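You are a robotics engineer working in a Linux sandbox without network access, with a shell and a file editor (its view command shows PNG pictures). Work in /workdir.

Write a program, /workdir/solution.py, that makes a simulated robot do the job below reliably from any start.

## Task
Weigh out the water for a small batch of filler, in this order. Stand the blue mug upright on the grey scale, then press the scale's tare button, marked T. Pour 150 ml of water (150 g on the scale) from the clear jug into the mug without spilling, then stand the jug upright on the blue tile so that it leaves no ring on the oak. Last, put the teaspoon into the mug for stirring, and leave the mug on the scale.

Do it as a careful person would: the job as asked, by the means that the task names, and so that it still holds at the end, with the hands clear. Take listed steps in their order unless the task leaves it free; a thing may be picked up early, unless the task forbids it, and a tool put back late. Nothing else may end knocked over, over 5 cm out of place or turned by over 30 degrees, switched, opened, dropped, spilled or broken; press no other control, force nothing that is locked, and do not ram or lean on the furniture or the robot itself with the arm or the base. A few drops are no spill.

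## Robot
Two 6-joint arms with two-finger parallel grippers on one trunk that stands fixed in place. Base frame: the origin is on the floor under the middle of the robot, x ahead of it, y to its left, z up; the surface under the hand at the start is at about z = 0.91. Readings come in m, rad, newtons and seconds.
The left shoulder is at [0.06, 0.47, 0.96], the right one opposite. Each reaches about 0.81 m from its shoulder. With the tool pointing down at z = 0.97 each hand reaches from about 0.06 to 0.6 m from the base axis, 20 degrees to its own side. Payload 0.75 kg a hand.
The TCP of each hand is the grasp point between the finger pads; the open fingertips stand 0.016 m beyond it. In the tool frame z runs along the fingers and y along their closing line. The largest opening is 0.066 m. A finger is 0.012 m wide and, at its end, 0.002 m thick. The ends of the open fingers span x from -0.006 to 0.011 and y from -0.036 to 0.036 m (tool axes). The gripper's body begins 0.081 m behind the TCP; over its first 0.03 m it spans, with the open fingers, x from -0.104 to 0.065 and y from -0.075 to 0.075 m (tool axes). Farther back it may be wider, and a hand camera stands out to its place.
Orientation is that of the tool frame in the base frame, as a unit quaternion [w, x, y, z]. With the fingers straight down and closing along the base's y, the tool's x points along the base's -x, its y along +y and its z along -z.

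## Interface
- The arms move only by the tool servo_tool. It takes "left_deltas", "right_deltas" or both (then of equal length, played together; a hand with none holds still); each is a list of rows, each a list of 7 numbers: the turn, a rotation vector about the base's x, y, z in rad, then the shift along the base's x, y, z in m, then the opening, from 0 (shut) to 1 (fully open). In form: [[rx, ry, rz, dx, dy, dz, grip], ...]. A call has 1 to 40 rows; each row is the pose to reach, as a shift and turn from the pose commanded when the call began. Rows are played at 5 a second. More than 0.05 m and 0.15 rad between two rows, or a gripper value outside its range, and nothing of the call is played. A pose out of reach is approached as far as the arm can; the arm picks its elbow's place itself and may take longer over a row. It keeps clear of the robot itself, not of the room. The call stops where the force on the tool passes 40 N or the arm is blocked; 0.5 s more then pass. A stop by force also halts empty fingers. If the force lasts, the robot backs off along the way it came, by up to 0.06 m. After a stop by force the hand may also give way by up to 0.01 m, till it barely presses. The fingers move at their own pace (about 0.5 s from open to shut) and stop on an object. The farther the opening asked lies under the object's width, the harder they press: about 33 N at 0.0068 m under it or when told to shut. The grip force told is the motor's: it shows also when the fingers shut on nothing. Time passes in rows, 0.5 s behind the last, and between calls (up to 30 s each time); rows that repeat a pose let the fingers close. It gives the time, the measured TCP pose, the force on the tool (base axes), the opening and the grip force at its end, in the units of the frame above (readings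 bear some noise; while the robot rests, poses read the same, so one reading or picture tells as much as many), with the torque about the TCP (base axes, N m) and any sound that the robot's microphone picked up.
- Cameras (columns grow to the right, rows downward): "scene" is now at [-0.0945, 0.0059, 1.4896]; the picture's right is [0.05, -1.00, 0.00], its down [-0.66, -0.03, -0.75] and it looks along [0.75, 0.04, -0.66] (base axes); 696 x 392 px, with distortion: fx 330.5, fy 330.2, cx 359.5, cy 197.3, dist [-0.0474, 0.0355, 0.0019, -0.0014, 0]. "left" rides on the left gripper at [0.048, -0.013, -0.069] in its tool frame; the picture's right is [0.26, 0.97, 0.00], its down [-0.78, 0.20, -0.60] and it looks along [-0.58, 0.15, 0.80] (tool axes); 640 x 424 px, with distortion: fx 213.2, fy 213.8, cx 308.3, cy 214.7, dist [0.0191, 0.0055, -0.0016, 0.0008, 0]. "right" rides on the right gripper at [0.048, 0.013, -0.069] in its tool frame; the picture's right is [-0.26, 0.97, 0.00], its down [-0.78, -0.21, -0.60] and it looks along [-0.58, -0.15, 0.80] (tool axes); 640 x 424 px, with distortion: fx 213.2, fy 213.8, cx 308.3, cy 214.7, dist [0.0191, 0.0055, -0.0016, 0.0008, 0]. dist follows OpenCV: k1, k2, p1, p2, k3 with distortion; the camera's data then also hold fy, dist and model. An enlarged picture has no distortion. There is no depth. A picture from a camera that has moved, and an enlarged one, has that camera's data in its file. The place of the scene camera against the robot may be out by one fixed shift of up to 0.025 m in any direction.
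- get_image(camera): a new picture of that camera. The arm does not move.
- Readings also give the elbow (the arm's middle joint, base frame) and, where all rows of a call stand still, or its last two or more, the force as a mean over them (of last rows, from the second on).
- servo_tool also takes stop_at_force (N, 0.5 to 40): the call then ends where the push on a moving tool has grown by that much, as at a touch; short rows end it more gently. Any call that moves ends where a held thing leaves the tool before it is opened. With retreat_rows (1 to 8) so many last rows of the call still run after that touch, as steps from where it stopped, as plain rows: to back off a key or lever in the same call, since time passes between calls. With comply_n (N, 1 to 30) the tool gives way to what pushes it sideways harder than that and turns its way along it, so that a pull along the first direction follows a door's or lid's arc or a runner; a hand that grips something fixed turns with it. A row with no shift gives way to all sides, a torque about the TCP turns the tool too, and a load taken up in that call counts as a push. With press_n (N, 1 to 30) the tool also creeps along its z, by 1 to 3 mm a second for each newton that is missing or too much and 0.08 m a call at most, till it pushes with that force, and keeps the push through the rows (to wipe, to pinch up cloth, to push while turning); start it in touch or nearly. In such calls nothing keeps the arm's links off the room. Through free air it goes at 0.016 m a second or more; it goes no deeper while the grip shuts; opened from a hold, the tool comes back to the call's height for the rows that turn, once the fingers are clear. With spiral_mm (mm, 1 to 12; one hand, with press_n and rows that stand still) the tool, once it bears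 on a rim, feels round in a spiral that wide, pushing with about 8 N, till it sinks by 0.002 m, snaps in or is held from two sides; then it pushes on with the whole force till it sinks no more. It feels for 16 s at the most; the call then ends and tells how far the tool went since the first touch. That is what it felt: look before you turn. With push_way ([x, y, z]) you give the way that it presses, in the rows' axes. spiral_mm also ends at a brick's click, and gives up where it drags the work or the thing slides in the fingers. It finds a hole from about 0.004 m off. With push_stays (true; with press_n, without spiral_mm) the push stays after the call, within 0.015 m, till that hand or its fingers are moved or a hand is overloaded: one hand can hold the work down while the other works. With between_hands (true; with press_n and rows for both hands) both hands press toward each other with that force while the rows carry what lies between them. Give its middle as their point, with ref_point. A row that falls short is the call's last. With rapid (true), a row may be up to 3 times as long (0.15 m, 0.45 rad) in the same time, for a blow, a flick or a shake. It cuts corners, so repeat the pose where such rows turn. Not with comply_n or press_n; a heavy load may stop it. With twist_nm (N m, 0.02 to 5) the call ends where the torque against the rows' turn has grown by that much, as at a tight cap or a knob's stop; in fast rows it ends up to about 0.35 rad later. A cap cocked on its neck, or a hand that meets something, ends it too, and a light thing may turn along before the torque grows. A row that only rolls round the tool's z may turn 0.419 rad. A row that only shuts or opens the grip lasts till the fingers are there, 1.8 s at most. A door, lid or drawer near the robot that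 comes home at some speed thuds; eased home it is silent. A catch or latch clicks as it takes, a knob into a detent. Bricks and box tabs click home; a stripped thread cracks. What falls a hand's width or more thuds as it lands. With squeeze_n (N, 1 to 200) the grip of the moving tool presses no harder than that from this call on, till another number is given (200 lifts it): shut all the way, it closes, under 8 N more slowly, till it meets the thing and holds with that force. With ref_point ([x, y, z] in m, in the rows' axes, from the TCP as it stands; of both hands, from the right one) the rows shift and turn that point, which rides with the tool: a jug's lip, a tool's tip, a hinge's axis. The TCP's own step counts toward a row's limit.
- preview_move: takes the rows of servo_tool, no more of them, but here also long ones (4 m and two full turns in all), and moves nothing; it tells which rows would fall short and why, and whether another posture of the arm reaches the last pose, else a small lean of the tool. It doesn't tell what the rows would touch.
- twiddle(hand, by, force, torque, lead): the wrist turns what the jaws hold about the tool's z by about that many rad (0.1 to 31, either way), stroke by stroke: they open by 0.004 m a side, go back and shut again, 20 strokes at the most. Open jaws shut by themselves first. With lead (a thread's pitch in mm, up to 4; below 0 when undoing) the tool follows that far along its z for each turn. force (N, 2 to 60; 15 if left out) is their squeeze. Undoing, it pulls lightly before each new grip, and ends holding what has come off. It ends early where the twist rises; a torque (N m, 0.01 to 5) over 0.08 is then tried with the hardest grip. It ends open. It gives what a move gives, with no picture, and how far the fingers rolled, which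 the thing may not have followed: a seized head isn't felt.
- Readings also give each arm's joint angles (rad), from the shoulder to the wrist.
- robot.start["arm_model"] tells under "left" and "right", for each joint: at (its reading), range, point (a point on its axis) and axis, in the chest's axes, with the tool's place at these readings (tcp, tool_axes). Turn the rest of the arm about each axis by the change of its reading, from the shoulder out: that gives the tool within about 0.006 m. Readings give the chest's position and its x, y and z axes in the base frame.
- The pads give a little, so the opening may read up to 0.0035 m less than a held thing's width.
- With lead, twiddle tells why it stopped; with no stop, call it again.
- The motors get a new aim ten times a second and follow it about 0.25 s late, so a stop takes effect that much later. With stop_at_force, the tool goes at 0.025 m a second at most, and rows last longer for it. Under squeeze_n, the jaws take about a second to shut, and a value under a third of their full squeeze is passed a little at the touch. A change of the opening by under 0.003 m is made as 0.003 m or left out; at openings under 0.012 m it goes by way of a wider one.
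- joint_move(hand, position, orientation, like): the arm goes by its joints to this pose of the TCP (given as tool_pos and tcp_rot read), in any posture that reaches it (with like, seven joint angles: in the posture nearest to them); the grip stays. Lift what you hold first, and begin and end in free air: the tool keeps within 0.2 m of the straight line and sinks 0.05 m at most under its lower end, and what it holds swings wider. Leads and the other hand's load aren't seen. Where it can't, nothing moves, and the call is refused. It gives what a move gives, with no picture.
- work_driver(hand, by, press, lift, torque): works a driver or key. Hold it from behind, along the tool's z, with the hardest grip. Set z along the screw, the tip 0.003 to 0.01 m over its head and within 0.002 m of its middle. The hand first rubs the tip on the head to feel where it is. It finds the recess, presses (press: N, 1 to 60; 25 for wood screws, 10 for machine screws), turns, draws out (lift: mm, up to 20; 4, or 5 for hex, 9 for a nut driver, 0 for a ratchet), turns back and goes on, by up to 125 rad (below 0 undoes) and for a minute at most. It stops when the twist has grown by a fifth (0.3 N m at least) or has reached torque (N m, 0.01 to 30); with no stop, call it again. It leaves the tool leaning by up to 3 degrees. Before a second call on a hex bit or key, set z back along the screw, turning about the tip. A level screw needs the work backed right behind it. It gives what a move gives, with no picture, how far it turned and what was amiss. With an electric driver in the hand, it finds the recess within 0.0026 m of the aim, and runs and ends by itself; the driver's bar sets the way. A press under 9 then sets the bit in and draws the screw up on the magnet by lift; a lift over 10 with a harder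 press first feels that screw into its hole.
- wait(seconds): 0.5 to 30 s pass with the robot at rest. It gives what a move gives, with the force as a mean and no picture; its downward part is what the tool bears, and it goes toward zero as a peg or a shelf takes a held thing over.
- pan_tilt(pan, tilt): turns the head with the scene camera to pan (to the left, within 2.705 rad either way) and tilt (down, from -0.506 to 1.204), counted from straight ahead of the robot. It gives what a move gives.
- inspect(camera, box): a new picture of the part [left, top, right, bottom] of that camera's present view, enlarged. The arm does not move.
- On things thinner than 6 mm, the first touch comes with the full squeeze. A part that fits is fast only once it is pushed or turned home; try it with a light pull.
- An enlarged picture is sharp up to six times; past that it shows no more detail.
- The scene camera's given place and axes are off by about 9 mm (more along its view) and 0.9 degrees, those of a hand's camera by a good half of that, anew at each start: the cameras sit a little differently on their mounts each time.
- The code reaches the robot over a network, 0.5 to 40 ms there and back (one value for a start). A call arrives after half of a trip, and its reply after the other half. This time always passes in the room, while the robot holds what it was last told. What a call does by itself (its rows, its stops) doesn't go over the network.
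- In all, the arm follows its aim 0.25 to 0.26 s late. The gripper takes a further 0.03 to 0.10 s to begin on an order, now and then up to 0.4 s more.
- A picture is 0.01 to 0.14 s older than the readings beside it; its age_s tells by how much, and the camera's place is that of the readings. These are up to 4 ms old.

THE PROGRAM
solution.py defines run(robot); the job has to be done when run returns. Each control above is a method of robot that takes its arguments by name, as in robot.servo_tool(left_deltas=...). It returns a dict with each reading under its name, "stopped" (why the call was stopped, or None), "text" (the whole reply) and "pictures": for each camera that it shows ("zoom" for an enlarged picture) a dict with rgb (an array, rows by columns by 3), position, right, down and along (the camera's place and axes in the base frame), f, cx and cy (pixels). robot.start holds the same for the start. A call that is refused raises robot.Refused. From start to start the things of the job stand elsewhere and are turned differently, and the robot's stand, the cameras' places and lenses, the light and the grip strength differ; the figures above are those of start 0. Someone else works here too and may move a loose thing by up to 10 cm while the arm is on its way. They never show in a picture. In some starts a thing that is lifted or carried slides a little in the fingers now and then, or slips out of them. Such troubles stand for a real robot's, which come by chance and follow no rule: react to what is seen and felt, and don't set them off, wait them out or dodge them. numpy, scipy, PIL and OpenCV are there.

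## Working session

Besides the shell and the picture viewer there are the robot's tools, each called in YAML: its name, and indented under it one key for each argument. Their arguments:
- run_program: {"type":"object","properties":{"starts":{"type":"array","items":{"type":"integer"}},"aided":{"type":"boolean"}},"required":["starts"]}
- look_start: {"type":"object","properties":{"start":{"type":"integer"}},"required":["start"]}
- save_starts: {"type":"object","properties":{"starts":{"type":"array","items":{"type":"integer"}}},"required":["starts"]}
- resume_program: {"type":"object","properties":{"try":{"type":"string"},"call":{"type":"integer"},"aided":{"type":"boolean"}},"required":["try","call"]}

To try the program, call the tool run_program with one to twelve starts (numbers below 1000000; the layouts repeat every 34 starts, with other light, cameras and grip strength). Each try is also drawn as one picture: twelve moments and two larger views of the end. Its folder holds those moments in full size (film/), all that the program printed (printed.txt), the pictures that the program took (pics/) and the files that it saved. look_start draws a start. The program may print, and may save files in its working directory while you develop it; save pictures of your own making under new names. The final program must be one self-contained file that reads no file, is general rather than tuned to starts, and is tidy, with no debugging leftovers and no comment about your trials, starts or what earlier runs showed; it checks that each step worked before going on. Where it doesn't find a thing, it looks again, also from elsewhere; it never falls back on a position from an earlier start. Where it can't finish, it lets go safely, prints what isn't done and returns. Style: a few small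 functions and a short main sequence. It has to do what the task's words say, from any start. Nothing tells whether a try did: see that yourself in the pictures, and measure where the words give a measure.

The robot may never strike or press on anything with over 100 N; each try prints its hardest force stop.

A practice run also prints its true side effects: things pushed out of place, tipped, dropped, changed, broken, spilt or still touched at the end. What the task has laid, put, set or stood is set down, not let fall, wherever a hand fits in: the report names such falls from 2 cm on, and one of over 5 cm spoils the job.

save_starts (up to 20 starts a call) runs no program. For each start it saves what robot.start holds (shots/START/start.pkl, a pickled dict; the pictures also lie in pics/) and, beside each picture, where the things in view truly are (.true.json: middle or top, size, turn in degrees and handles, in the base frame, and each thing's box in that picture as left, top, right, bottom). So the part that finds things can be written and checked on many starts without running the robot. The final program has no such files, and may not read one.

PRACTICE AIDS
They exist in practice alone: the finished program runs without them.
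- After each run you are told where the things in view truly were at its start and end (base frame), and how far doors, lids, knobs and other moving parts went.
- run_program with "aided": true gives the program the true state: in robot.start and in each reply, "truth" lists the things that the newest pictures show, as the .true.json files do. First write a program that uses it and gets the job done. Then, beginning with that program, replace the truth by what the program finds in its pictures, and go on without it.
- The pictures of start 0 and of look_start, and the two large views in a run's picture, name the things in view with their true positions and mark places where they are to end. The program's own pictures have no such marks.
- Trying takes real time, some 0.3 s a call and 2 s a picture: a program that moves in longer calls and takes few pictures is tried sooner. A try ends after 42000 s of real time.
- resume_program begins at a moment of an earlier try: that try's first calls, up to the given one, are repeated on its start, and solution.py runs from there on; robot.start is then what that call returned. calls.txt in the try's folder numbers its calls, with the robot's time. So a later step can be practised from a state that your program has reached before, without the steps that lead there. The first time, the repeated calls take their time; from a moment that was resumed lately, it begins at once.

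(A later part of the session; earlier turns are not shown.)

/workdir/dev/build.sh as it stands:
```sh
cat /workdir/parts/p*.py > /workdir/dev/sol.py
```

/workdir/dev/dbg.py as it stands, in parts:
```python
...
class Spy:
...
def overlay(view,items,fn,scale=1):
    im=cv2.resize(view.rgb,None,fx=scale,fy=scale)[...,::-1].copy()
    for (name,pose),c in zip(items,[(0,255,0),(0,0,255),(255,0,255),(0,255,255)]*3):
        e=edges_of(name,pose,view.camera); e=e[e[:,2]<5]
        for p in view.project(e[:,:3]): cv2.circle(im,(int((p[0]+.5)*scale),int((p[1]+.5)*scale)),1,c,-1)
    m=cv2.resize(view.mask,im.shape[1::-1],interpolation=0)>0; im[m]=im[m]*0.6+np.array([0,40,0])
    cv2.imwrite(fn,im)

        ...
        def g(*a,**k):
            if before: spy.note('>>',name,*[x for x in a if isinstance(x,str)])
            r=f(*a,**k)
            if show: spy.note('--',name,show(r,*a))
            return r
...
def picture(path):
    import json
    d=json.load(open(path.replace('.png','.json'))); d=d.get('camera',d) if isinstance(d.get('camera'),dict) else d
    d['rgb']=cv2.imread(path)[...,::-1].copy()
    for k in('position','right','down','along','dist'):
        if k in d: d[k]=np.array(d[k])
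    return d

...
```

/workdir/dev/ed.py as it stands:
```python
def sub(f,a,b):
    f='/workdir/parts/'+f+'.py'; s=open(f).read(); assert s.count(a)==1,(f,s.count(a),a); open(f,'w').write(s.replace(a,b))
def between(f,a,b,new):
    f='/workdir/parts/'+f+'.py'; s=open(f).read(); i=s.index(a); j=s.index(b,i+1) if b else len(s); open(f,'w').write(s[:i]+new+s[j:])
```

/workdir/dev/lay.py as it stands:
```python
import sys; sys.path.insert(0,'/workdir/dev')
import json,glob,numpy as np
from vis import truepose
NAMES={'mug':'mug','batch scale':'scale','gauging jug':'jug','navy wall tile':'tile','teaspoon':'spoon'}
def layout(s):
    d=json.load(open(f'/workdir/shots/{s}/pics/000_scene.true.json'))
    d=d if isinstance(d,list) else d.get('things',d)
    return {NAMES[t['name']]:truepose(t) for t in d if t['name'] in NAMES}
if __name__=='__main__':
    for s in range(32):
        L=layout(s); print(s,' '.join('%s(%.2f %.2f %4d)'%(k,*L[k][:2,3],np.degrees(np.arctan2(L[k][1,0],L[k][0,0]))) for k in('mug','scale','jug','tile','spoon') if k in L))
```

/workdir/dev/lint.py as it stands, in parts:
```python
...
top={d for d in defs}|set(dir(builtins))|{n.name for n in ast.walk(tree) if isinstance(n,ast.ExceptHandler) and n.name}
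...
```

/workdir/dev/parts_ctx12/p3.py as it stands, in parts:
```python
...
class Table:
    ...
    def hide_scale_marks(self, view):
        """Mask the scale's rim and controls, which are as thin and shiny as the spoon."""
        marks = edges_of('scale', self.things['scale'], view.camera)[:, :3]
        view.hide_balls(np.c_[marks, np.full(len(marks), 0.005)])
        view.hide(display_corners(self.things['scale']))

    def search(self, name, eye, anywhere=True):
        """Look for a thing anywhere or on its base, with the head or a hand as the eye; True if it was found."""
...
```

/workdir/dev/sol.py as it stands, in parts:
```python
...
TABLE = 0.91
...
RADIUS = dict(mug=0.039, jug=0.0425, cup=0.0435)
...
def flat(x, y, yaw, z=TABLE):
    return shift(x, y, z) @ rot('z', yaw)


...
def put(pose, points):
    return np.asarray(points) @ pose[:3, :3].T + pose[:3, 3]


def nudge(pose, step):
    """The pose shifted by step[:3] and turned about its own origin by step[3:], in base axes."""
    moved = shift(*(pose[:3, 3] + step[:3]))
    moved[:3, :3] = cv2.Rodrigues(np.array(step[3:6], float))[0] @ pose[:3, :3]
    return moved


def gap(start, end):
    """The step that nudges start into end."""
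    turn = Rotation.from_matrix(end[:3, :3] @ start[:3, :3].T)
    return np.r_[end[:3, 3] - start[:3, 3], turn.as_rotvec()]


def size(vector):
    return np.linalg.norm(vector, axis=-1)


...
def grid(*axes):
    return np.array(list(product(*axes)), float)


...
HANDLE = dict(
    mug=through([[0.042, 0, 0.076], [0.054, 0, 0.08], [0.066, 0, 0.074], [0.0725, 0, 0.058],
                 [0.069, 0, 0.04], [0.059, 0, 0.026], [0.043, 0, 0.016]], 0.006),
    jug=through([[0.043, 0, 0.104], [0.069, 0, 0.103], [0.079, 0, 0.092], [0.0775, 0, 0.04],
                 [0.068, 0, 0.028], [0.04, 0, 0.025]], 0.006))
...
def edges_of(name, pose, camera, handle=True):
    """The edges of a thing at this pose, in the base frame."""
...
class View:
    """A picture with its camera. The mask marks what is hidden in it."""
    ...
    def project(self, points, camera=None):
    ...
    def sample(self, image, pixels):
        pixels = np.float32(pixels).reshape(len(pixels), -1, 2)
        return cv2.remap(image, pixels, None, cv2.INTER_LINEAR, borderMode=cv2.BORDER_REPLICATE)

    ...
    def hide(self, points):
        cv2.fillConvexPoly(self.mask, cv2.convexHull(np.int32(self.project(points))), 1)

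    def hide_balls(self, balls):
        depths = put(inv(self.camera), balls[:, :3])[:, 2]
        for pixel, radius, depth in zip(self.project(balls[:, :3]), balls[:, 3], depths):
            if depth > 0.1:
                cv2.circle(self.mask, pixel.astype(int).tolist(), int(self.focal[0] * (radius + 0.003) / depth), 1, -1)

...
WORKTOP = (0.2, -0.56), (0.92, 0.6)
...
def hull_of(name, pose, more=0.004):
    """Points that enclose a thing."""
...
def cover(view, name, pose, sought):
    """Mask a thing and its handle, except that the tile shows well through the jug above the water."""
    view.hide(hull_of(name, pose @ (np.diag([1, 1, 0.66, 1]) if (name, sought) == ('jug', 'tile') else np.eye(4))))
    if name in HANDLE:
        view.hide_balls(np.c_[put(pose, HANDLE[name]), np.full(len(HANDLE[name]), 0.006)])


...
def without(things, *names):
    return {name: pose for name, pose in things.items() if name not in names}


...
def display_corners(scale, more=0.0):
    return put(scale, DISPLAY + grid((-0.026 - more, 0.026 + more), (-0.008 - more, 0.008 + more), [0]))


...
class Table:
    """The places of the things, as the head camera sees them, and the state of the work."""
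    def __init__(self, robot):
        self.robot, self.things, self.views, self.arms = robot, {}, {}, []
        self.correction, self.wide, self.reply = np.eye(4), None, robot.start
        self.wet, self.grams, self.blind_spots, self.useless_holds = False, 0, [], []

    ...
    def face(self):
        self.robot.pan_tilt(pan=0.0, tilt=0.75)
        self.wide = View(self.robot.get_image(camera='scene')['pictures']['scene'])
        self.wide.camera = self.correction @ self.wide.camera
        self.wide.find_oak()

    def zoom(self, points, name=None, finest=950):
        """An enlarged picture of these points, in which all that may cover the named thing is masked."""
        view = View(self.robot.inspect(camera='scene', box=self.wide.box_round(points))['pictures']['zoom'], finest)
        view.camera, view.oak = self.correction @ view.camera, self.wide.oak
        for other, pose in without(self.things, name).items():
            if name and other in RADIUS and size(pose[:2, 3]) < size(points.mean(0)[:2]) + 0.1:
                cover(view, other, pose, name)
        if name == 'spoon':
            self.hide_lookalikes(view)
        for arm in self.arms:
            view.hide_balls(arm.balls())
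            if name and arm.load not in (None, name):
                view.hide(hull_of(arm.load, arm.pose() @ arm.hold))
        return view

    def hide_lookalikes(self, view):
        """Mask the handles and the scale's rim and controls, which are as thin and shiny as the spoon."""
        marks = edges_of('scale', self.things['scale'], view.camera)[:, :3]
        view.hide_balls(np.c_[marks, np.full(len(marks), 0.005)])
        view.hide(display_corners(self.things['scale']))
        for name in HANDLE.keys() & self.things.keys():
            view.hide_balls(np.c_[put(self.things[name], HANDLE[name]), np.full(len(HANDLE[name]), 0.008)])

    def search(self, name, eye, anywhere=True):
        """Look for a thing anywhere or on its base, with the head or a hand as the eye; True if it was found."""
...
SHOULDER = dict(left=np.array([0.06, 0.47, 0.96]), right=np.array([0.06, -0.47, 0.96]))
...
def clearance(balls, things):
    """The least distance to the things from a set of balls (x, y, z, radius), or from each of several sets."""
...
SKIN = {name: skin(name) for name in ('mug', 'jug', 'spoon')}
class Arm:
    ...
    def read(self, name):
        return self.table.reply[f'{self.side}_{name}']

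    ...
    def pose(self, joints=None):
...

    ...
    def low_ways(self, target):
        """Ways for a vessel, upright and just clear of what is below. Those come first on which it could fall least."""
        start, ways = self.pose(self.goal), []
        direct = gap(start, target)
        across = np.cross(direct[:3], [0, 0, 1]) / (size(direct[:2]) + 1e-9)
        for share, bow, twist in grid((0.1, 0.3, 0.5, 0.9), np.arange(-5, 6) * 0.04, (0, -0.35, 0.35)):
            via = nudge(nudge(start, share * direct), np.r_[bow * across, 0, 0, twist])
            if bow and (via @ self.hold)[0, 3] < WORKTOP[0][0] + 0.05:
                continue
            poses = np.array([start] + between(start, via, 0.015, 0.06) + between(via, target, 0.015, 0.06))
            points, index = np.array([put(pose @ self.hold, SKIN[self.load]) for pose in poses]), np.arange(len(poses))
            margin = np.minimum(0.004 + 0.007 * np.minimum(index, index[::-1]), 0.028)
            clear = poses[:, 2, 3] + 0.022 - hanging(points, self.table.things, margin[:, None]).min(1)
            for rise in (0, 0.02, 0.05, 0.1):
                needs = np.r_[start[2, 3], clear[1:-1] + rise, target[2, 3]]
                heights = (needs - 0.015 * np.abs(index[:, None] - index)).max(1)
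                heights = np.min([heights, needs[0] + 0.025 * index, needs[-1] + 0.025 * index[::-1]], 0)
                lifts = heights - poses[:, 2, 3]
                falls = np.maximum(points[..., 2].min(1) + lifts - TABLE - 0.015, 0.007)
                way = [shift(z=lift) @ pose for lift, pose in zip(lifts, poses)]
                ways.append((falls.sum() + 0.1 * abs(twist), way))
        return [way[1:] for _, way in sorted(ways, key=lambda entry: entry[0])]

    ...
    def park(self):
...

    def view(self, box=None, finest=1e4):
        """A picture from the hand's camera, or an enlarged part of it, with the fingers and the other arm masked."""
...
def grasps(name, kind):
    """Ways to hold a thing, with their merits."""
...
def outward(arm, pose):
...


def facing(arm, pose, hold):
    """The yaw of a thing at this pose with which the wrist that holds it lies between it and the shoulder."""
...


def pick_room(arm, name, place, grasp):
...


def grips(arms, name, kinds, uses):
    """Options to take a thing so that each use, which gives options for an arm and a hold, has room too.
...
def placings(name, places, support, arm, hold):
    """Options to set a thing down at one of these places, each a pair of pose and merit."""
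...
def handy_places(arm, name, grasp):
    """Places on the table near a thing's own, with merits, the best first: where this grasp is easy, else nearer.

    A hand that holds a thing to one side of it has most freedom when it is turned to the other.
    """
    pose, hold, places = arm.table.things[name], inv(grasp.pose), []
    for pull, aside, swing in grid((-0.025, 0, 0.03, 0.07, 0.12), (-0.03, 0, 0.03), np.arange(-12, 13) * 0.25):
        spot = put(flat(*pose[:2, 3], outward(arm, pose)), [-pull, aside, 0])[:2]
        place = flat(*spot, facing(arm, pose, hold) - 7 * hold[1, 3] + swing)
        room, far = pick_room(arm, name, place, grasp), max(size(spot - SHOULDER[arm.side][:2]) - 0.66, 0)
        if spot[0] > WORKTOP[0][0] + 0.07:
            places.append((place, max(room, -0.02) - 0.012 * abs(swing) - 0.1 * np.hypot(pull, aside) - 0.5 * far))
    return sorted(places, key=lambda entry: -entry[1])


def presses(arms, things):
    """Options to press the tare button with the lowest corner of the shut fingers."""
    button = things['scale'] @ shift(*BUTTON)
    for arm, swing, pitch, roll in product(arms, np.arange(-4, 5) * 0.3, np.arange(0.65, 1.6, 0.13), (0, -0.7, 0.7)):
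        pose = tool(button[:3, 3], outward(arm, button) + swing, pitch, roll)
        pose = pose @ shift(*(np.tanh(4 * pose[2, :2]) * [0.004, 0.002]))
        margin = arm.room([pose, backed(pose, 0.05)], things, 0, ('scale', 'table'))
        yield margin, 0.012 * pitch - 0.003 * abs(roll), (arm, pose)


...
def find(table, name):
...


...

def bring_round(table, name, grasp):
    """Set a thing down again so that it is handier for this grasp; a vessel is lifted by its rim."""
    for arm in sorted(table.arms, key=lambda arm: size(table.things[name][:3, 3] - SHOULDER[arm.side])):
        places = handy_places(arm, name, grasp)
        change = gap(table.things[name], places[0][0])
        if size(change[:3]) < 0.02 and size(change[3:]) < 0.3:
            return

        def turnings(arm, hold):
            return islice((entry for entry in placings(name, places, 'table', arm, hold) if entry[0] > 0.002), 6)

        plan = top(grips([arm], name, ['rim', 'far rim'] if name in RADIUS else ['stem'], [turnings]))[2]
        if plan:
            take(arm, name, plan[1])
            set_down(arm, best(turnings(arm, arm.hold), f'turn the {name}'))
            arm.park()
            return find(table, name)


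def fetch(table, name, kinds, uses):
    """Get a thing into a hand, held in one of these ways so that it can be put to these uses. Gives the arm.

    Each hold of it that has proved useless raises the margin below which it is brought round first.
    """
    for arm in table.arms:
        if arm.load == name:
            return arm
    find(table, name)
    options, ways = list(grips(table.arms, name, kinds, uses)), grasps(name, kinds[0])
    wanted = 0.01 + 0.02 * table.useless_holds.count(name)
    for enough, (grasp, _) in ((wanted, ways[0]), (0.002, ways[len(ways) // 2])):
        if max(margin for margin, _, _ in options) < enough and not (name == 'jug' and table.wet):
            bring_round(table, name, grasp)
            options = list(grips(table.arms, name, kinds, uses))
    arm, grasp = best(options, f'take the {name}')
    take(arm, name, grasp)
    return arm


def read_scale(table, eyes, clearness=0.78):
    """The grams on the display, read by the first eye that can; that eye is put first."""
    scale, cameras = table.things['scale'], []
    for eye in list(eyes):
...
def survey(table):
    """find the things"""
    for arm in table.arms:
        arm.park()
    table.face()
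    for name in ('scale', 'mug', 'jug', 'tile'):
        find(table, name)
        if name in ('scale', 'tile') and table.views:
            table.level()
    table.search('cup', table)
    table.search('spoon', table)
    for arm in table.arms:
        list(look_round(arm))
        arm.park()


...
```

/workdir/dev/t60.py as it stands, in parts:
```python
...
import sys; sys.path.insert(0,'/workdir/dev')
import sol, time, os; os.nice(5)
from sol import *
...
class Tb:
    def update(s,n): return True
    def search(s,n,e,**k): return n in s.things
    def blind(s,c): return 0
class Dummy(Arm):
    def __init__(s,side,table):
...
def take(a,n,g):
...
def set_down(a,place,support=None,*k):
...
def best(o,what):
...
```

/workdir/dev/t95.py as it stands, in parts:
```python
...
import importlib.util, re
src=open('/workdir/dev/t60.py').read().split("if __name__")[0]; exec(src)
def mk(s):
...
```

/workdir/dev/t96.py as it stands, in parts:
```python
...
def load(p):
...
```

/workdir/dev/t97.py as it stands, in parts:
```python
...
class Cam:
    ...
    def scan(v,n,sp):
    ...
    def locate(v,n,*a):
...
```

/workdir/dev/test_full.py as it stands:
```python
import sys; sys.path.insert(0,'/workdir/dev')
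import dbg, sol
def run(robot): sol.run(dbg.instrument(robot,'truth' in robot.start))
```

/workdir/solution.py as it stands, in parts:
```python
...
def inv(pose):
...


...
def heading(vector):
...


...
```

View /tmp/m.png

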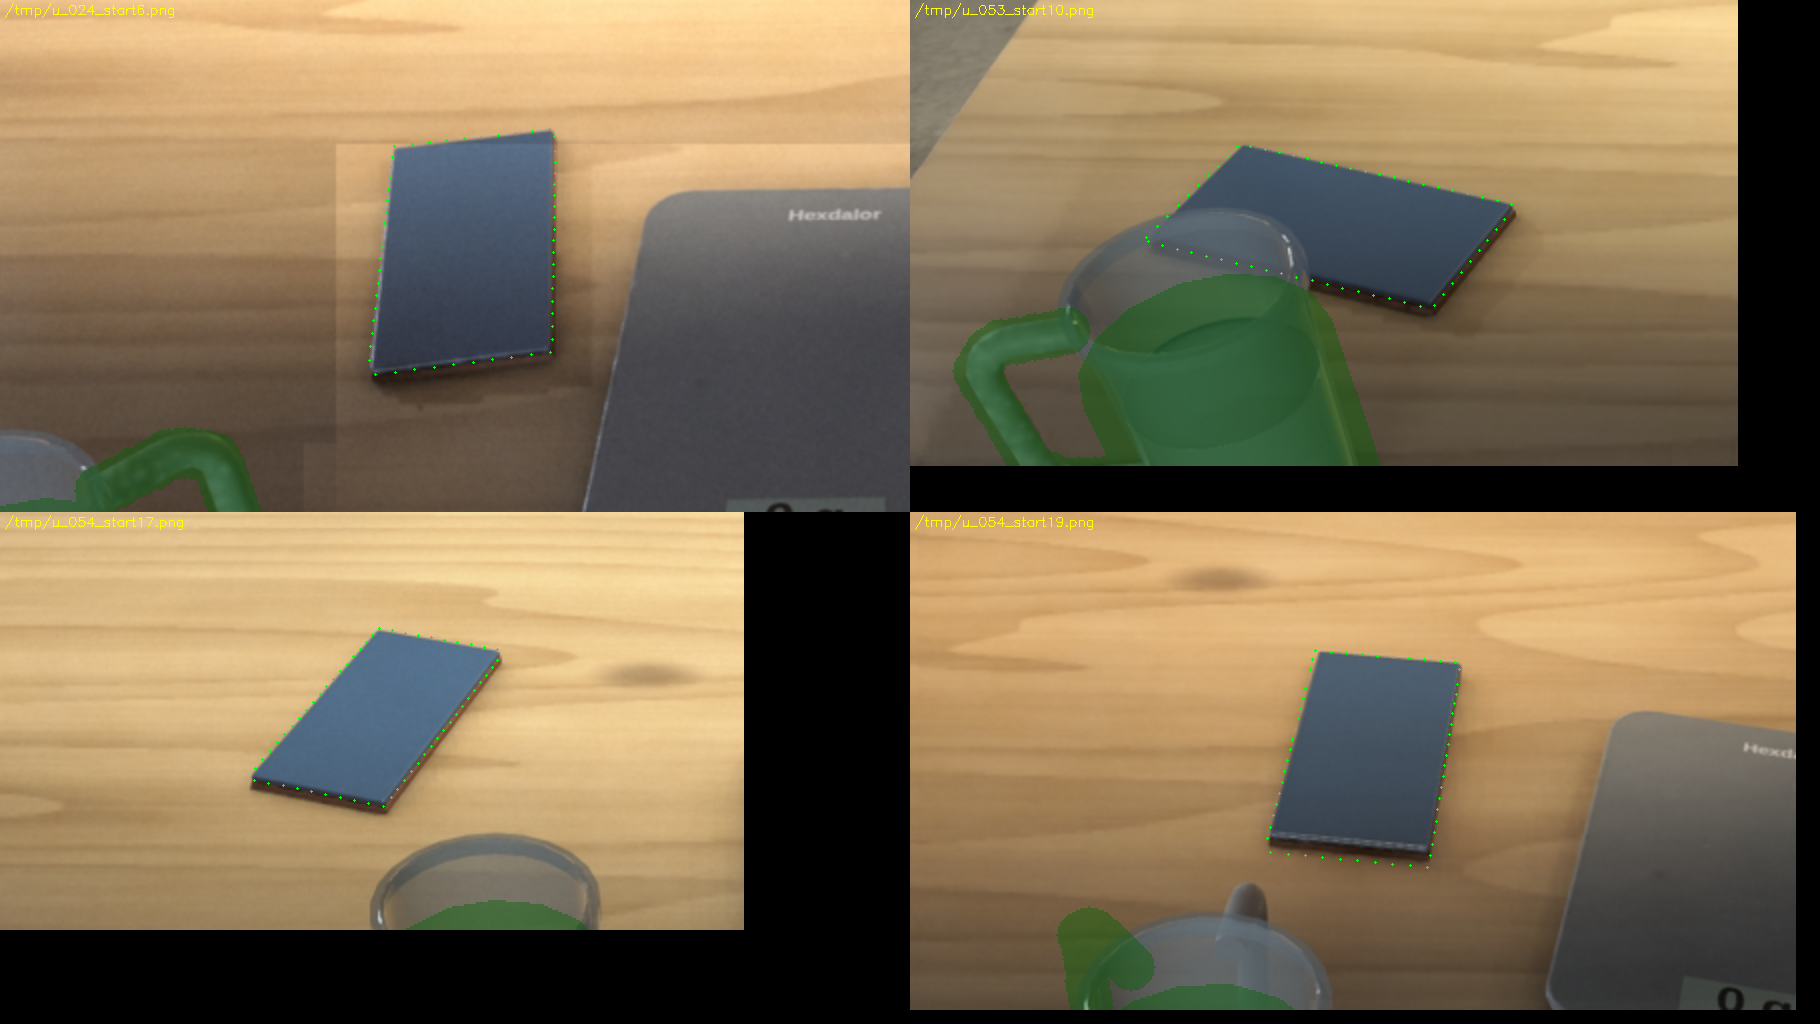

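```bash
cd /workdir; cat > /tmp/v.py <<'E'
import sys; sys.path.insert(0,'/workdir/dev'); sys.argv=['x']
from t97 import *
t=Table(Cam('runs/054_start19')); t.face(); t.search('scale',t); print(1000*t.things['scale'][:3,3]); dbg.overlay(t.views['scale'],[('scale',t.things['scale'])],'/tmp/u.png',2)
def two(d):
    c=Cam(d); ps=sorted(glob.glob(d+'/pics/0??_zoom.png'))
    t=Table(c); t.face(); ov=View(dbg.picture(ps[0]),950); v=View(dbg.picture(ps[1]),950); ov.oak=v.oak=t.wide.oak
    spots=grid(*[np.arange(*span,0.008) for span in zip(*WORKTOP)],[TABLE]); r=scan(ov,'scale',spots)[0][1]; rng=np.random.default_rng(0); o=[]
    for k in range(8):
        P,sh=locate(v,'scale',nudge(r,rng.normal(size=6)*[.005,.005,0,0,0,.04]),0.03); o.append((1000*(P[2,3]-TABLE),sh))
    o=np.array(o); return d[5:],o
from multiprocessing import Pool
ds=list({int(d.split('start')[1]):d for d in sorted(glob.glob('runs/0[5-9]*_start*')) if glob.glob(d+'/pics/00[1-9]_scene.png')}.values())
R=Pool(2).map(two,ds,1); n=0
for d,o in R:
    ref=o[o[:,1].argmax(),0]; bad=np.abs(o[:,0]-ref)>5; n+=bad.sum()
    if bad.any(): print(d,' '.join('%.0f/%.2f'%tuple(x) for x in o))
print(n,'of',8*len(R),'lift',np.percentile([o[o[:,1].argmax(),0] for d,o in R],[0,10,50,90,100]))
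E
time OMP_NUM_THREADS=1 python /tmp/v.py
```

```text
[ 520.2 -192.8  901. ]
0 of 528 lift [-18.  -10.4   3.4  19.8  32.6]
real	1m21.040s
user	2m28.224s
sys	0m9.607s
```

```bash
cd /workdir; python - <<'E'
import sys; sys.path.insert(0,'dev')
from ed import *
sub('p3',"np.full(len(HANDLE[name]), 0.006)","np.full(len(HANDLE[name]), 0.008)")
between('p3','''        """Mask the handles and the scale's rim''',"    def search(",'''        """Mask the scale's rim and controls, which are as thin and shiny as the spoon."""
        marks = edges_of('scale', self.things['scale'], view.camera)[:, :3]
        view.hide_balls(np.c_[marks, np.full(len(marks), 0.005)])
        view.hide(display_corners(self.things['scale']))

''')
sub('p3',"self.correction, self.wide, self.reply = np.eye(4), None, robot.start","self.correction, self.wide, self.reply, self.edge = np.eye(4), None, robot.start, WORKTOP[0][0]")
sub('p3',"    def zoom(self, points, name=None, finest=950):",'''    def find_edge(self):
        """Note how near to the robot the table top reaches; its side adds a strip of oak to the picture."""
        rows = np.arange(0.15, self.things['scale'][0, 3] - 0.1, 0.005)
        spots = grid(rows, np.arange(-0.4, 0.3, 0.01), [TABLE]).reshape(len(rows), -1, 3)
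        blue = np.percentile(self.wide.sample(self.wide.colour, self.wide.project(spots))[..., 1], 30, axis=1)
        self.edge = rows[blue > self.wide.oak + 0.2].max(initial=WORKTOP[0][0]) + 0.028

    def bears(self, name, place):
        """True if a thing at this place is sure to be on the table: behind its edge and not left of all others."""
        leftmost = max(pose[1, 3] for pose in self.things.values())
        return hull_of(name, place, 0.012)[:, 0].min() > self.edge and place[1, 3] < leftmost + 0.005

    def zoom(self, points, name=None, finest=950):''')
sub('p5',"(via @ self.hold)[0, 3] < WORKTOP[0][0] + 0.05","(via @ self.hold)[0, 3] < self.table.edge + 0.02")
between('p6',"    for pull, aside, swing in grid((-0.025","def presses(",'''    pulls, asides = (-0.05, -0.025, 0, 0.03, 0.07, 0.12, 0.18, 0.25), (-0.12, -0.07, -0.03, 0, 0.03, 0.07, 0.12)
    for pull, aside, swing in grid(pulls, asides, np.arange(-12, 13) * 0.25):
        spot = put(flat(*pose[:2, 3], outward(arm, pose)), [-pull, aside, 0])[:2]
        place = flat(*spot, facing(arm, pose, hold) - 7 * hold[1, 3] + swing)
        points = put(place, SKIN[name])
        free = clearance(np.c_[points, np.zeros(len(points))], without(arm.table.things, name)) > 0.008
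        if free and arm.table.bears(name, place):
            room, far = pick_room(arm, name, place, grasp), max(size(spot - SHOULDER[arm.side][:2]) - 0.66, 0)
            places.append((place, max(room, -0.02) - 0.012 * abs(swing) - 0.1 * np.hypot(pull, aside) - 0.5 * far))
    return sorted(places, key=lambda entry: -entry[1])[:500]


def prospects(table, name, kinds, uses):
    """Options to make a thing handy for one of the hands, each a list of places, judged by the best of them."""
    home, ways = table.things[name], grasps(name, kinds[0])
    for arm, (grasp, _) in product(table.arms, (ways[0], ways[len(ways) // 2])):
        places = handy_places(arm, name, grasp)
        for place, merit in places[:1]:
            table.things[name] = place
            margin = max(margin for margin, _, _ in grips([arm], name, kinds, uses))
            table.things[name] = home
            change = gap(home, place)
            if size(change[:3]) > 0.02 or size(change[3:]) > 0.3:
                yield margin, merit - 0.002 * size(change[3:]), places


''')
between('p7',"def bring_round(","def fetch(",'''def bring_round(table, name, places):
    """Set a thing down again at one of these places; a vessel is lifted by its rim."""
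    def turnings(arm, hold):
        return islice((entry for entry in placings(name, places, 'table', arm, hold) if entry[0] > 0.002), 6)

    plan = top(grips(table.arms, name, ['rim', 'far rim'] if name in RADIUS else ['stem'], [turnings]))[2]
    if plan:
        arm, grasp = plan
        take(arm, name, grasp)
        set_down(arm, best(turnings(arm, arm.hold), f'turn the {name}'))
        arm.park()
        find(table, name)


''')
between('p7',"    options, ways = list(grips(","    arm, grasp = best(options, f'take",'''    options = list(grips(table.arms, name, kinds, uses))
    for enough in (0.01 + 0.02 * table.useless_holds.count(name), 0.002):
        margin = max(margin for margin, _, _ in options)
        if margin < enough and not (name == 'jug' and table.wet):
            prospect, _, places = top(prospects(table, name, kinds, uses))
            if places and prospect > min(margin, 0.01):
                bring_round(table, name, places)
                options = list(grips(table.arms, name, kinds, uses))
''')
sub('p7',"    table.search('cup', table)\n","    table.find_edge()\n    table.search('cup', table)\n")
s=open('dev/t60.py').read()
s=s.replace("    def blind(s,c): return 0","    def blind(s,c): return 0\n    bears=getattr(Table,'bears',None)")
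open('dev/t60.py','w').write(s)
E
sh dev/build.sh; python dev/lint.py; time OMP_NUM_THREADS=1 python dev/t60.py "[0]"
```

```text
unused ['_', '__init__']
undefined []
zoom unused locals {'name'}
1812 lines; longest 120 over 120: 0
 0/0  ok r mug p0.75, n18 32/41, l jug p0.50 loop+1.72, n24 34/53, n36 43/125, r spoon p1.40, off -0 14 [] 6s
 1/0  ok r mug p0.75, -> (0.63 -0.42 -140), n24 22/22, r mug p0.75, n23 33/41, l jug p0.35 loop-1.92, n20 25/53, n10 31/41, r spoon p1.40, off -42 -28 [] 15s
 2/0  ok r mug p1.45, -> (0.41 -0.08 106), n32 22/22, l mug p0.90, n24 31/41, l jug p0.70 loop-1.72, n27 33/53, n12 36/41, l spoon p1.40, off -0 14 [] 16s
 3/0  ok r mug p0.90, n14 33/41, l jug p1.45, -> (0.44 0.21 117), n36 22/22, l jug p0.50 loop-1.92, n21 32/53, n14 35/41, r spoon p1.40, off 42 0 [] 19s
 4/0  ok r mug p1.20, -> (0.54 -0.28 173), n25 22/22, r mug p0.60, n19 35/41, l jug p0.35 loop-1.72, n20 28/53, n16 29/41, l spoon p1.40, off -21 21 [] 13s
 5/0  ok r mug p0.75, n19 34/41, l jug p1.20, -> (0.52 0.21 136), n28 22/22, l jug p0.35 loop-1.72, n14 30/53, n14 30/41, r spoon p1.40, off 0 14 [] 17s
 7/0  ok r mug p0.90, n16 32/41, l jug p0.50 loop+1.72, n22 39/53, n34 33/45, r spoon p1.40, off 42 0 [] 6s
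 6/0  ok r mug p1.45, -> (0.33 -0.17 -161), n8 22/22, r mug p0.75, n23 30/41, l jug p1.45, -> (0.33 0.32 165), n44 22/22, l jug p0.70 loop-1.72, n24 28/53, n6 35/41, l spoon p1.40, off 0 14 [] 25s
 9/0  ok r mug p1.05, -> (0.47 -0.19 -114), n34 22/22, r mug p0.60, n22 32/41, l jug p0.70 loop-1.92, n24 31/53, n14 32/41, l spoon p1.57, off 0 14 [] 14s
10/0  ok r mug p0.90, n18 34/41, l jug p0.50 loop-1.72, n23 28/53, n20 30/41, l spoon p1.40, off -0 14 [] 5s
 8/0  ok r mug p1.45, -> (0.49 -0.19 -176), n29 22/22, r mug p0.75, n15 35/41, l jug p1.45, -> (0.45 0.17 113), n18 22/22, l jug p0.35 loop-1.72, n20 29/53, n12 33/41, r spoon p1.40, off 7 -14 [] 23s
11/0  ok r mug p0.75, n13 38/41, l jug p0.50 loop-1.72, n22 28/53, n13 36/41, r spoon p1.40, off 0 14 [] 5s
12/0  ok r mug p0.90, n14 38/41, l jug p0.35 loop-1.72, n30 27/53, n16 32/41, r spoon p1.57, off 0 14 [] 6s
13/0  ok r mug p1.05, n23 34/41, l jug p1.20, -> (0.45 0.17 103), n40 22/22, l jug p0.35 loop-1.72, n16 31/53, n12 33/41, r spoon p1.40, off 0 21 [] 15s
14/0  ok r mug p0.90, n18 38/41, l jug p1.45, -> (0.40 0.18 102), n15 22/22, l jug p0.50 loop-1.72, n15 31/53, n14 33/41, l spoon p1.00, off 0 14 [] 16s
16/0  ok r mug p0.90, n18 33/41, l jug p0.50 loop+1.72, n24 29/53, n36 29/41, r spoon p1.40, off 21 -7 [] 6s
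15/0  ok r mug p1.20, n18 36/41, l jug p1.45, -> (0.34 0.15 160), n44 22/22, l jug p0.35 loop+1.92, n14 34/53, n33 29/50, r spoon p1.40, off 0 14 [] 19s
18/0  ok r mug p0.60, n22 30/41, l jug p1.45, -> (0.44 0.28 124), n12 22/22, l jug p0.50 loop-1.72, n18 32/53, n14 35/41, l spoon p1.40, off -42 -28 [] 12s
17/0  ok r mug p1.05, -> (0.59 -0.37 148), n27 22/22, r mug p0.75, n19 34/41, l jug p1.20, -> (0.45 0.13 107), n26 22/22, l jug p0.35 loop-1.72, n16 25/53, n12 28/38, r spoon p1.40, off -42 -28 [] 22s
20/0  ok r mug p0.75, -> (0.44 -0.05 151), n16 22/22, l mug p0.75, n22 31/41, l jug p0.35 loop+1.72, n14 39/53, n31 31/41, l spoon p1.40, off 0 14 [] 13s
19/0  ok r mug p1.20, n22 34/41, l jug p1.20, -> (0.35 0.07 141), n44 22/22, l jug p0.35 loop+1.72, n26 28/53, n35 59/125, r spoon p1.40, off -42 -28 [] 17s
22/0  ok r mug p0.90, n20 33/41, l jug p0.50 loop+1.72, n26 34/53, n38 30/41, r spoon p1.40, off 0 14 [] 6s
21/0  ok r mug p0.90, -> (0.58 -0.31 -98), n24 22/22, r mug p0.75, n30 30/41, l jug p0.70 loop-1.72, n20 32/53, n13 35/41, l spoon p1.40, off 0 14 ['sedi:3'] 12s
23/0  ok r mug p0.75, n24 32/41, l jug p0.35 loop-1.72, n8 29/53, n12 29/41, r spoon p1.57, off -28 -21 [] 5s
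25/0  ok r mug p0.90, n18 35/41, l jug p0.50 loop+1.72, n20 36/53, n31 36/41, l spoon p1.40, off 0 14 [] 6s
26/0  ok r mug p1.20, -> (0.54 -0.28 173), n29 22/22, r mug p0.60, n22 32/41, l jug p0.50 loop-1.72, n20 30/53, n10 36/41, r spoon p1.20, off 0 14 [] 13s
24/0  ok r mug p1.20, -> (0.41 -0.08 96), n37 22/22, l mug p0.90, n30 28/41, l jug p1.45, -> (0.48 0.34 134), n10 22/22, l jug p0.35 loop-1.72, n11 32/53, n13 32/41, l spoon p1.40, off -0 14 [] 26s
27/0  ok r mug p0.75, n38 29/41, l jug p0.35 loop-1.72, n24 24/53, n9 31/38, r spoon p1.40, off -35 -21 [] 6s
29/0  ok r mug p0.90, -> (0.43 -0.16 -112), n28 22/22, r mug p0.60, n18 31/41, l jug p0.70 loop-1.72, n15 33/53, n18 33/41, l spoon p1.40, off 42 0 [] 12s
28/0  ok r mug p0.75, n25 31/41, l jug p1.45, -> (0.44 0.28 124), n32 22/22, l jug p0.35 loop-1.72, n14 29/53, n15 30/41, l spoon p1.20, off 0 14 [] 18s
30/0  ok r mug p0.60, n24 31/41, l jug p0.70 loop+1.72, n28 29/53, n19 36/45, l spoon p1.40, off -0 14 [] 5s
31/0  ok r mug p0.90, n18 36/41, l jug p0.50 loop+1.72, n18 36/53, n38 32/41, r spoon p1.40, off -14 -28 [] 6s
32 of 32 falls mean 30 >50: 0.02 >70: 0.01 n 81
real	3m27.006s
user	6m41.264s
sys	0m3.174s
```

```bash
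cd /workdir; mkdir -p /tmp/old; cp dev/sol_v060.py /tmp/old/sol.py; sed "s#import sol, time, os#sys.path.insert(0,'/tmp/old'); import sol, time, os#" dev/t60.py > /tmp/t60old.py; SEL="[0,19,15,7,20,22,25,30]" OMP_NUM_THREADS=1 python /tmp/t60old.py "[0]"; python -c "
import pickle; print({k:round(v-0.015,3) for k,v in pickle.load(open('/workdir/dev/edges.pkl','rb')).items()})"
```

```text
 0/0  ok r mug p0.75, n18 32/41, l jug p0.50 loop+1.72, n24 34/53, n36 43/125, r spoon p1.40, off -0 14 [] 8s
19/0  ok r mug p1.20, n22 34/41, l jug p1.45, -> (0.34 0.09 83), n28 22/22, l jug p0.35 loop-1.72, n21 26/53, n6 31/38, r spoon p1.40, off -42 -28 [] 11s
 7/0  ok r mug p0.90, n16 32/41, l jug p0.50 loop+1.72, n22 39/53, n34 33/45, r spoon p1.40, off 42 0 [] 7s
15/0  ok r mug p1.20, n18 36/41, l jug p1.45, -> (0.35 0.13 88), n42 22/22, l jug p0.70 loop-1.72, n17 35/53, n14 33/41, r spoon p1.40, off 0 14 [] 13s
20/0  ok r mug p0.75, -> (0.50 -0.09 160), n19 22/22, l mug p0.60, n19 31/41, l jug p0.35 loop+1.72, n14 39/53, n31 31/41, l spoon p1.40, off 0 14 [] 9s
22/0  ok r mug p0.90, n20 33/41, l jug p0.50 loop+1.72, n26 34/53, n38 30/41, r spoon p1.40, off 0 14 [] 7s
30/0  ok r mug p0.60, n24 31/41, l jug p0.70 loop+1.72, n28 28/53, n19 36/45, l spoon p1.40, off -0 14 [] 7s
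25/0  ok r mug p0.90, n18 35/41, l jug p0.50 loop+1.72, n20 36/53, n31 36/41, l spoon p1.40, off 0 14 [] 8s
8 of 8 falls mean 32 >50: 0.03 >70: 0.01 n 78
{0: 0.253, 10: 0.26, 3: 0.3, 1: 0.245, 2: 0.253, 4: 0.255, 5: 0.295, 6: 0.248, 7: 0.24, 8: 0.335, 11: 0.283, 12: 0.3, 13: 0.255, 9: 0.245, 14: 0.245, 15: 0.26, 16: 0.245, 17: 0.26, 18: 0.345, 19: 0.238, 20: 0.245, 21: 0.26, 22: 0.25, 23: 0.29, 24: 0.29, 25: 0.26, 26: 0.395, 27: 0.295, 28: 0.255, 29: 0.23, 30: 0.26, 31: 0.3}
```

```bash
cd /workdir; python - <<'E'
import sys; sys.path.insert(0,'dev')
from ed import *
between('p6',"def prospects(","def presses(",'''def prospects(table, name, kinds, uses):
    """Options to make a thing handy for one of the hands, each a list of places, judged by the best of them."""
    home, ways = table.things[name], grasps(name, kinds[0])
    for arm, second in product(table.arms, (0, 1)):
        places = handy_places(arm, name, ways[second * len(ways) // 2][0])
        change = gap(home, places[0][0] if places else home)
        if size(change[:3]) > 0.02 or size(change[3:]) > 0.3:
            table.things[name], merit = places[0]
            margin = max(margin for margin, _, _ in grips([arm], name, kinds, uses))
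            table.things[name] = home
            yield margin, merit - 0.02 * second, places


''')
E
sh dev/build.sh; python dev/lint.py; (time OMP_NUM_THREADS=1 python dev/t60.py "[0]") 2>&1 | grep -- "->\|of 32\|real\|FAIL"
```

```text
unused ['_', '__init__']
undefined []
zoom unused locals {'name'}
1811 lines; longest 120 over 120: 0
 1/0  ok r mug p0.75, -> (0.66 -0.32 -111), n16 22/22, r mug p0.75, n22 37/41, l jug p0.35 loop-1.92, n20 25/53, n10 31/41, r spoon p1.40, off -42 -28 [] 20s
 2/0  ok r mug p1.45, -> (0.38 -0.09 91), n27 22/22, l mug p0.90, n28 32/41, l jug p0.70 loop-1.72, n27 33/53, n12 36/41, l spoon p1.40, off -0 14 [] 22s
 3/0  ok r mug p0.90, n14 33/41, l jug p1.45, -> (0.44 0.21 117), n36 22/22, l jug p0.50 loop-1.92, n21 32/53, n14 35/41, r spoon p1.40, off 42 0 [] 22s
 4/0  ok r mug p1.20, -> (0.54 -0.28 173), n25 22/22, r mug p0.60, n19 35/41, l jug p0.35 loop-1.72, n20 28/53, n16 29/41, l spoon p1.40, off -21 21 [] 14s
 5/0  ok r mug p0.75, n19 34/41, l jug p1.20, -> (0.52 0.21 136), n28 22/22, l jug p0.35 loop-1.72, n14 30/53, n14 30/41, r spoon p1.40, off 0 14 [] 19s
 6/0  ok r mug p1.45, -> (0.33 -0.17 -103), n25 22/22, r mug p0.75, n22 32/41, l jug p0.70 loop+1.72, n30 34/53, n30 39/41, l spoon p1.40, off 0 14 [] 18s
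 9/0  ok r mug p1.05, -> (0.47 -0.19 -114), n34 22/22, r mug p0.60, n22 32/41, l jug p0.70 loop-1.92, n24 31/53, n14 32/41, l spoon p1.57, off 0 14 [] 16s
 8/0  ok r mug p1.45, -> (0.49 -0.19 -176), n29 22/22, r mug p0.75, n15 35/41, l jug p1.45, -> (0.45 0.17 113), n18 22/22, l jug p0.35 loop-1.72, n20 29/53, n12 33/41, r spoon p1.40, off 7 -14 [] 27s
13/0  ok r mug p1.05, n23 34/41, l jug p1.20, -> (0.45 0.17 103), n40 22/22, l jug p0.35 loop-1.72, n16 31/53, n12 33/41, r spoon p1.40, off 0 21 [] 17s
14/0  ok r mug p0.90, n18 38/41, l jug p1.45, -> (0.40 0.18 102), n15 22/22, l jug p0.50 loop-1.72, n15 31/53, n14 33/41, l spoon p1.00, off 0 14 [] 18s
15/0  ok r mug p1.20, n18 36/41, l jug p1.45, -> (0.41 0.18 102), n46 22/22, l jug p0.70 loop-1.72, n18 31/53, n14 33/41, r spoon p1.40, off 0 14 [] 21s
18/0  ok r mug p0.60, n22 30/41, l jug p1.45, -> (0.44 0.28 124), n12 22/22, l jug p0.50 loop-1.72, n18 32/53, n14 35/41, l spoon p1.40, off -42 -28 [] 15s
17/0  ok r mug p1.05, -> (0.59 -0.37 148), n27 22/22, r mug p0.75, n19 34/41, l jug p1.20, -> (0.45 0.13 107), n26 22/22, l jug p0.35 loop-1.72, n16 25/53, n12 28/38, r spoon p1.40, off -42 -28 [] 28s
19/0  ok r mug p1.20, n22 34/41, l jug p1.20, -> (0.39 0.07 83), n28 22/22, l jug p0.35 loop-1.72, n16 28/53, n6 31/38, r spoon p1.40, off -42 -28 [] 18s
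20/0  ok r mug p0.75, -> (0.44 -0.05 151), n16 22/22, l mug p0.75, n22 31/41, l jug p0.35 loop+1.72, n14 39/53, n31 31/41, l spoon p1.40, off 0 14 [] 16s
21/0  ok r mug p0.90, -> (0.58 -0.31 -98), n24 22/22, r mug p0.75, n30 30/41, l jug p0.70 loop-1.72, n20 32/53, n13 35/41, l spoon p1.40, off 0 14 ['sedi:3'] 14s
26/0  ok r mug p1.20, -> (0.54 -0.28 173), n29 22/22, r mug p0.60, n22 32/41, l jug p0.50 loop-1.72, n20 30/53, n10 36/41, r spoon p1.20, off 0 14 [] 15s
24/0  ok r mug p1.20, -> (0.41 -0.08 96), n37 22/22, l mug p0.90, n30 28/41, l jug p1.45, -> (0.48 0.34 134), n10 22/22, l jug p0.35 loop-1.72, n11 32/53, n13 32/41, l spoon p1.40, off -0 14 [] 30s
29/0  ok r mug p0.90, -> (0.43 -0.16 -112), n28 22/22, r mug p0.60, n18 31/41, l jug p0.70 loop-1.72, n15 33/53, n18 33/41, l spoon p1.40, off 42 0 [] 14s
28/0  ok r mug p0.75, n25 31/41, l jug p1.45, -> (0.44 0.28 124), n32 22/22, l jug p0.35 loop-1.72, n14 29/53, n15 30/41, l spoon p1.20, off 0 14 [] 21s
32 of 32 falls mean 30 >50: 0.02 >70: 0.00 n 78
real	3m56.256s
```

```bash
cd /workdir; (OMP_NUM_THREADS=1 python dev/t60.py "[1,2,3]" mix > /tmp/mix_new.txt 2>&1; OMP_NUM_THREADS=1 python dev/t60.py "[1,2,3,4]" mug,spoon > /tmp/mov_new.txt 2>&1) ; cat /tmp/mix_new.txt /tmp/mov_new.txt
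```

```text
Still running in the background as job /tmp/bash_jobs.1000/4991bfefffab (pid 22687).
```

```bash
cat /tmp/mix_new.txt /tmp/mov_new.txt; ps aux | grep t60 | head
```

```text
 4/1 sc(0.66 0.01 17) mu(0.68 -0.25 -38) ju(0.46 0.17 135) ti(0.71 0.29 179) sp(0.47 -0.17 -6) FAIL tare: there is no way to press the tare button r mug p0.90, -> (0.57 -0.32 -117), n24 22/22, r mug p0.60, n28 32/41, off -14 21 ['prbu:-1000'] 8s
 8/1 sc(0.61 0.02 40) mu(0.52 -0.32 -165) ju(0.42 0.18 46) ti(0.65 0.31 -26) sp(0.39 0.04 -63) FAIL tare: there is no way to press the tare button r mug p0.90, n24 28/41, off -42 7 ['prbu:-1000'] 2s
18/1 sc(0.63 0.06 78) mu(0.61 -0.26 -26) ju(0.54 0.26 26) ti(0.72 0.28 172) sp(0.44 0.03 -143) FAIL tare: there is no way to press the tare button r mug p1.20, -> (0.51 -0.33 -130), n32 22/22, r mug p0.60, n24 28/41, off -42 49 ['prbu:-1000'] 11s
23/1 sc(0.61 -0.04 60) mu(0.55 -0.30 5) ju(0.53 0.20 -29) ti(0.69 0.27 79) sp(0.40 -0.16 100) FAIL tare: there is no way to press the tare button r mug p0.90, n19 32/41, off -42 49 ['prbu:-1000'] 2s
92 of 96 falls mean 30 >50: 0.02 >70: 0.00 n 76
30/1 spoon(0.374 0.114 -83) FAIL add_spoon: there is no way to take the spoon r mug p0.60, n24 31/41, l jug p0.70 loop+1.72, n28 29/53, n19 36/45, off -0 14 ['tasp:-1000'] 15s
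127 of 128 falls mean 30 >50: 0.02 >70: 0.00 n 78
agent    23048  0.0  0.0   4320  2620 ?        S    22:25   0:00 grep t60
```

```bash
cd /workdir; cat > /tmp/v.py <<'E'
import sys; sys.path.insert(0,'/workdir/dev')
from t96 import *
t=load('runs/062_start26/ck_round.pkl'); t.find_edge(); print('edge',t.edge)
for m,w,pl in prospects(t,'spoon',['stem'],[dips]): print('%.0f %.0f'%(1000*m,1000*w),1000*pl[0][0][:2,3],np.degrees(heading(pl[0][0][:,0])),len(pl))
places=top(prospects(t,'spoon',['stem'],[dips]))[2]
def turnings(arm,hold): return islice((e for e in placings('spoon',places,'table',arm,hold) if e[0]>0.002),6)
m,_,(a,g)=top(grips(t.arms,'spoon',['stem'],[turnings])); P=top(turnings(a,inv(g.pose)))[2]; print(m,a.side,1000*P[:2,3],np.degrees(heading(P[:,0])))
t.things['spoon']=P; print(top(grips(t.arms,'spoon',['stem'],[dips]))[:2])
E
OMP_NUM_THREADS=1 python /tmp/v.py; OMP_NUM_THREADS=1 python dev/t97.py "s%34 in (13,22,23,24,25,10,4) and s<72" all; cp dev/test_full.py solution.py
```

```text
scale [609.6  86.9 910. ] -178; tile [749.  290.2 910. ] 16; cup [765.5 -25.9 910. ] 178; spoon [451.6  26.2 910. ] 84; mug [616.   76.2 928. ] -134; jug [749.8 286.7 918. ] 118; [array([ 3. , 15.8, -2.8]), array([ 8. , 15.8,  5.7])]
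edge 0.39300000000000024
26 22 [457.8 125. ] -62.89877994920044 116
16 -8 [424.7 162.5] 88.45333029425845 119
9 26 [456.6 -16. ] 66.04091692236378 174
-7 -2 [ 471.5 -142.4] -128.28302795590676 175
0.018000000000000002 left [462.2 195.6] -120.19455946228277
(np.float64(0.021553053511670965), np.float64(-0.003500000000000002))
027_start4 3 0 ['scan 0.91', '(722 356 y142) 0.79']
036_start38 3 0 ['scan 0.86', '(708 335 y144) 0.80']
053_start10 4 0 ['scan 1.00', '(603 338 y73) 0.54']
035_start44 4 0 ['scan 1.00', '(574 344 y74) 0.56']
053_start13 3 -1 ['scan 0.55', '(682 157 y-1) 0.88']
036_start47 3 -1 ['scan 0.71', '(690 162 y0) 0.88']
060_start22 3 0 ['scan 0.99', '(614 255 y106) 0.88']
062_start23 2 0 ['scan 0.59', '(717 241 y7) 0.83']
060_start24 3 -1 ['scan 0.72', '(619 502 y70) 0.90']
060_start25 1 0 ['scan 0.99', '(557 281 y134) 0.82']
10 median 3.0 bad 0
```

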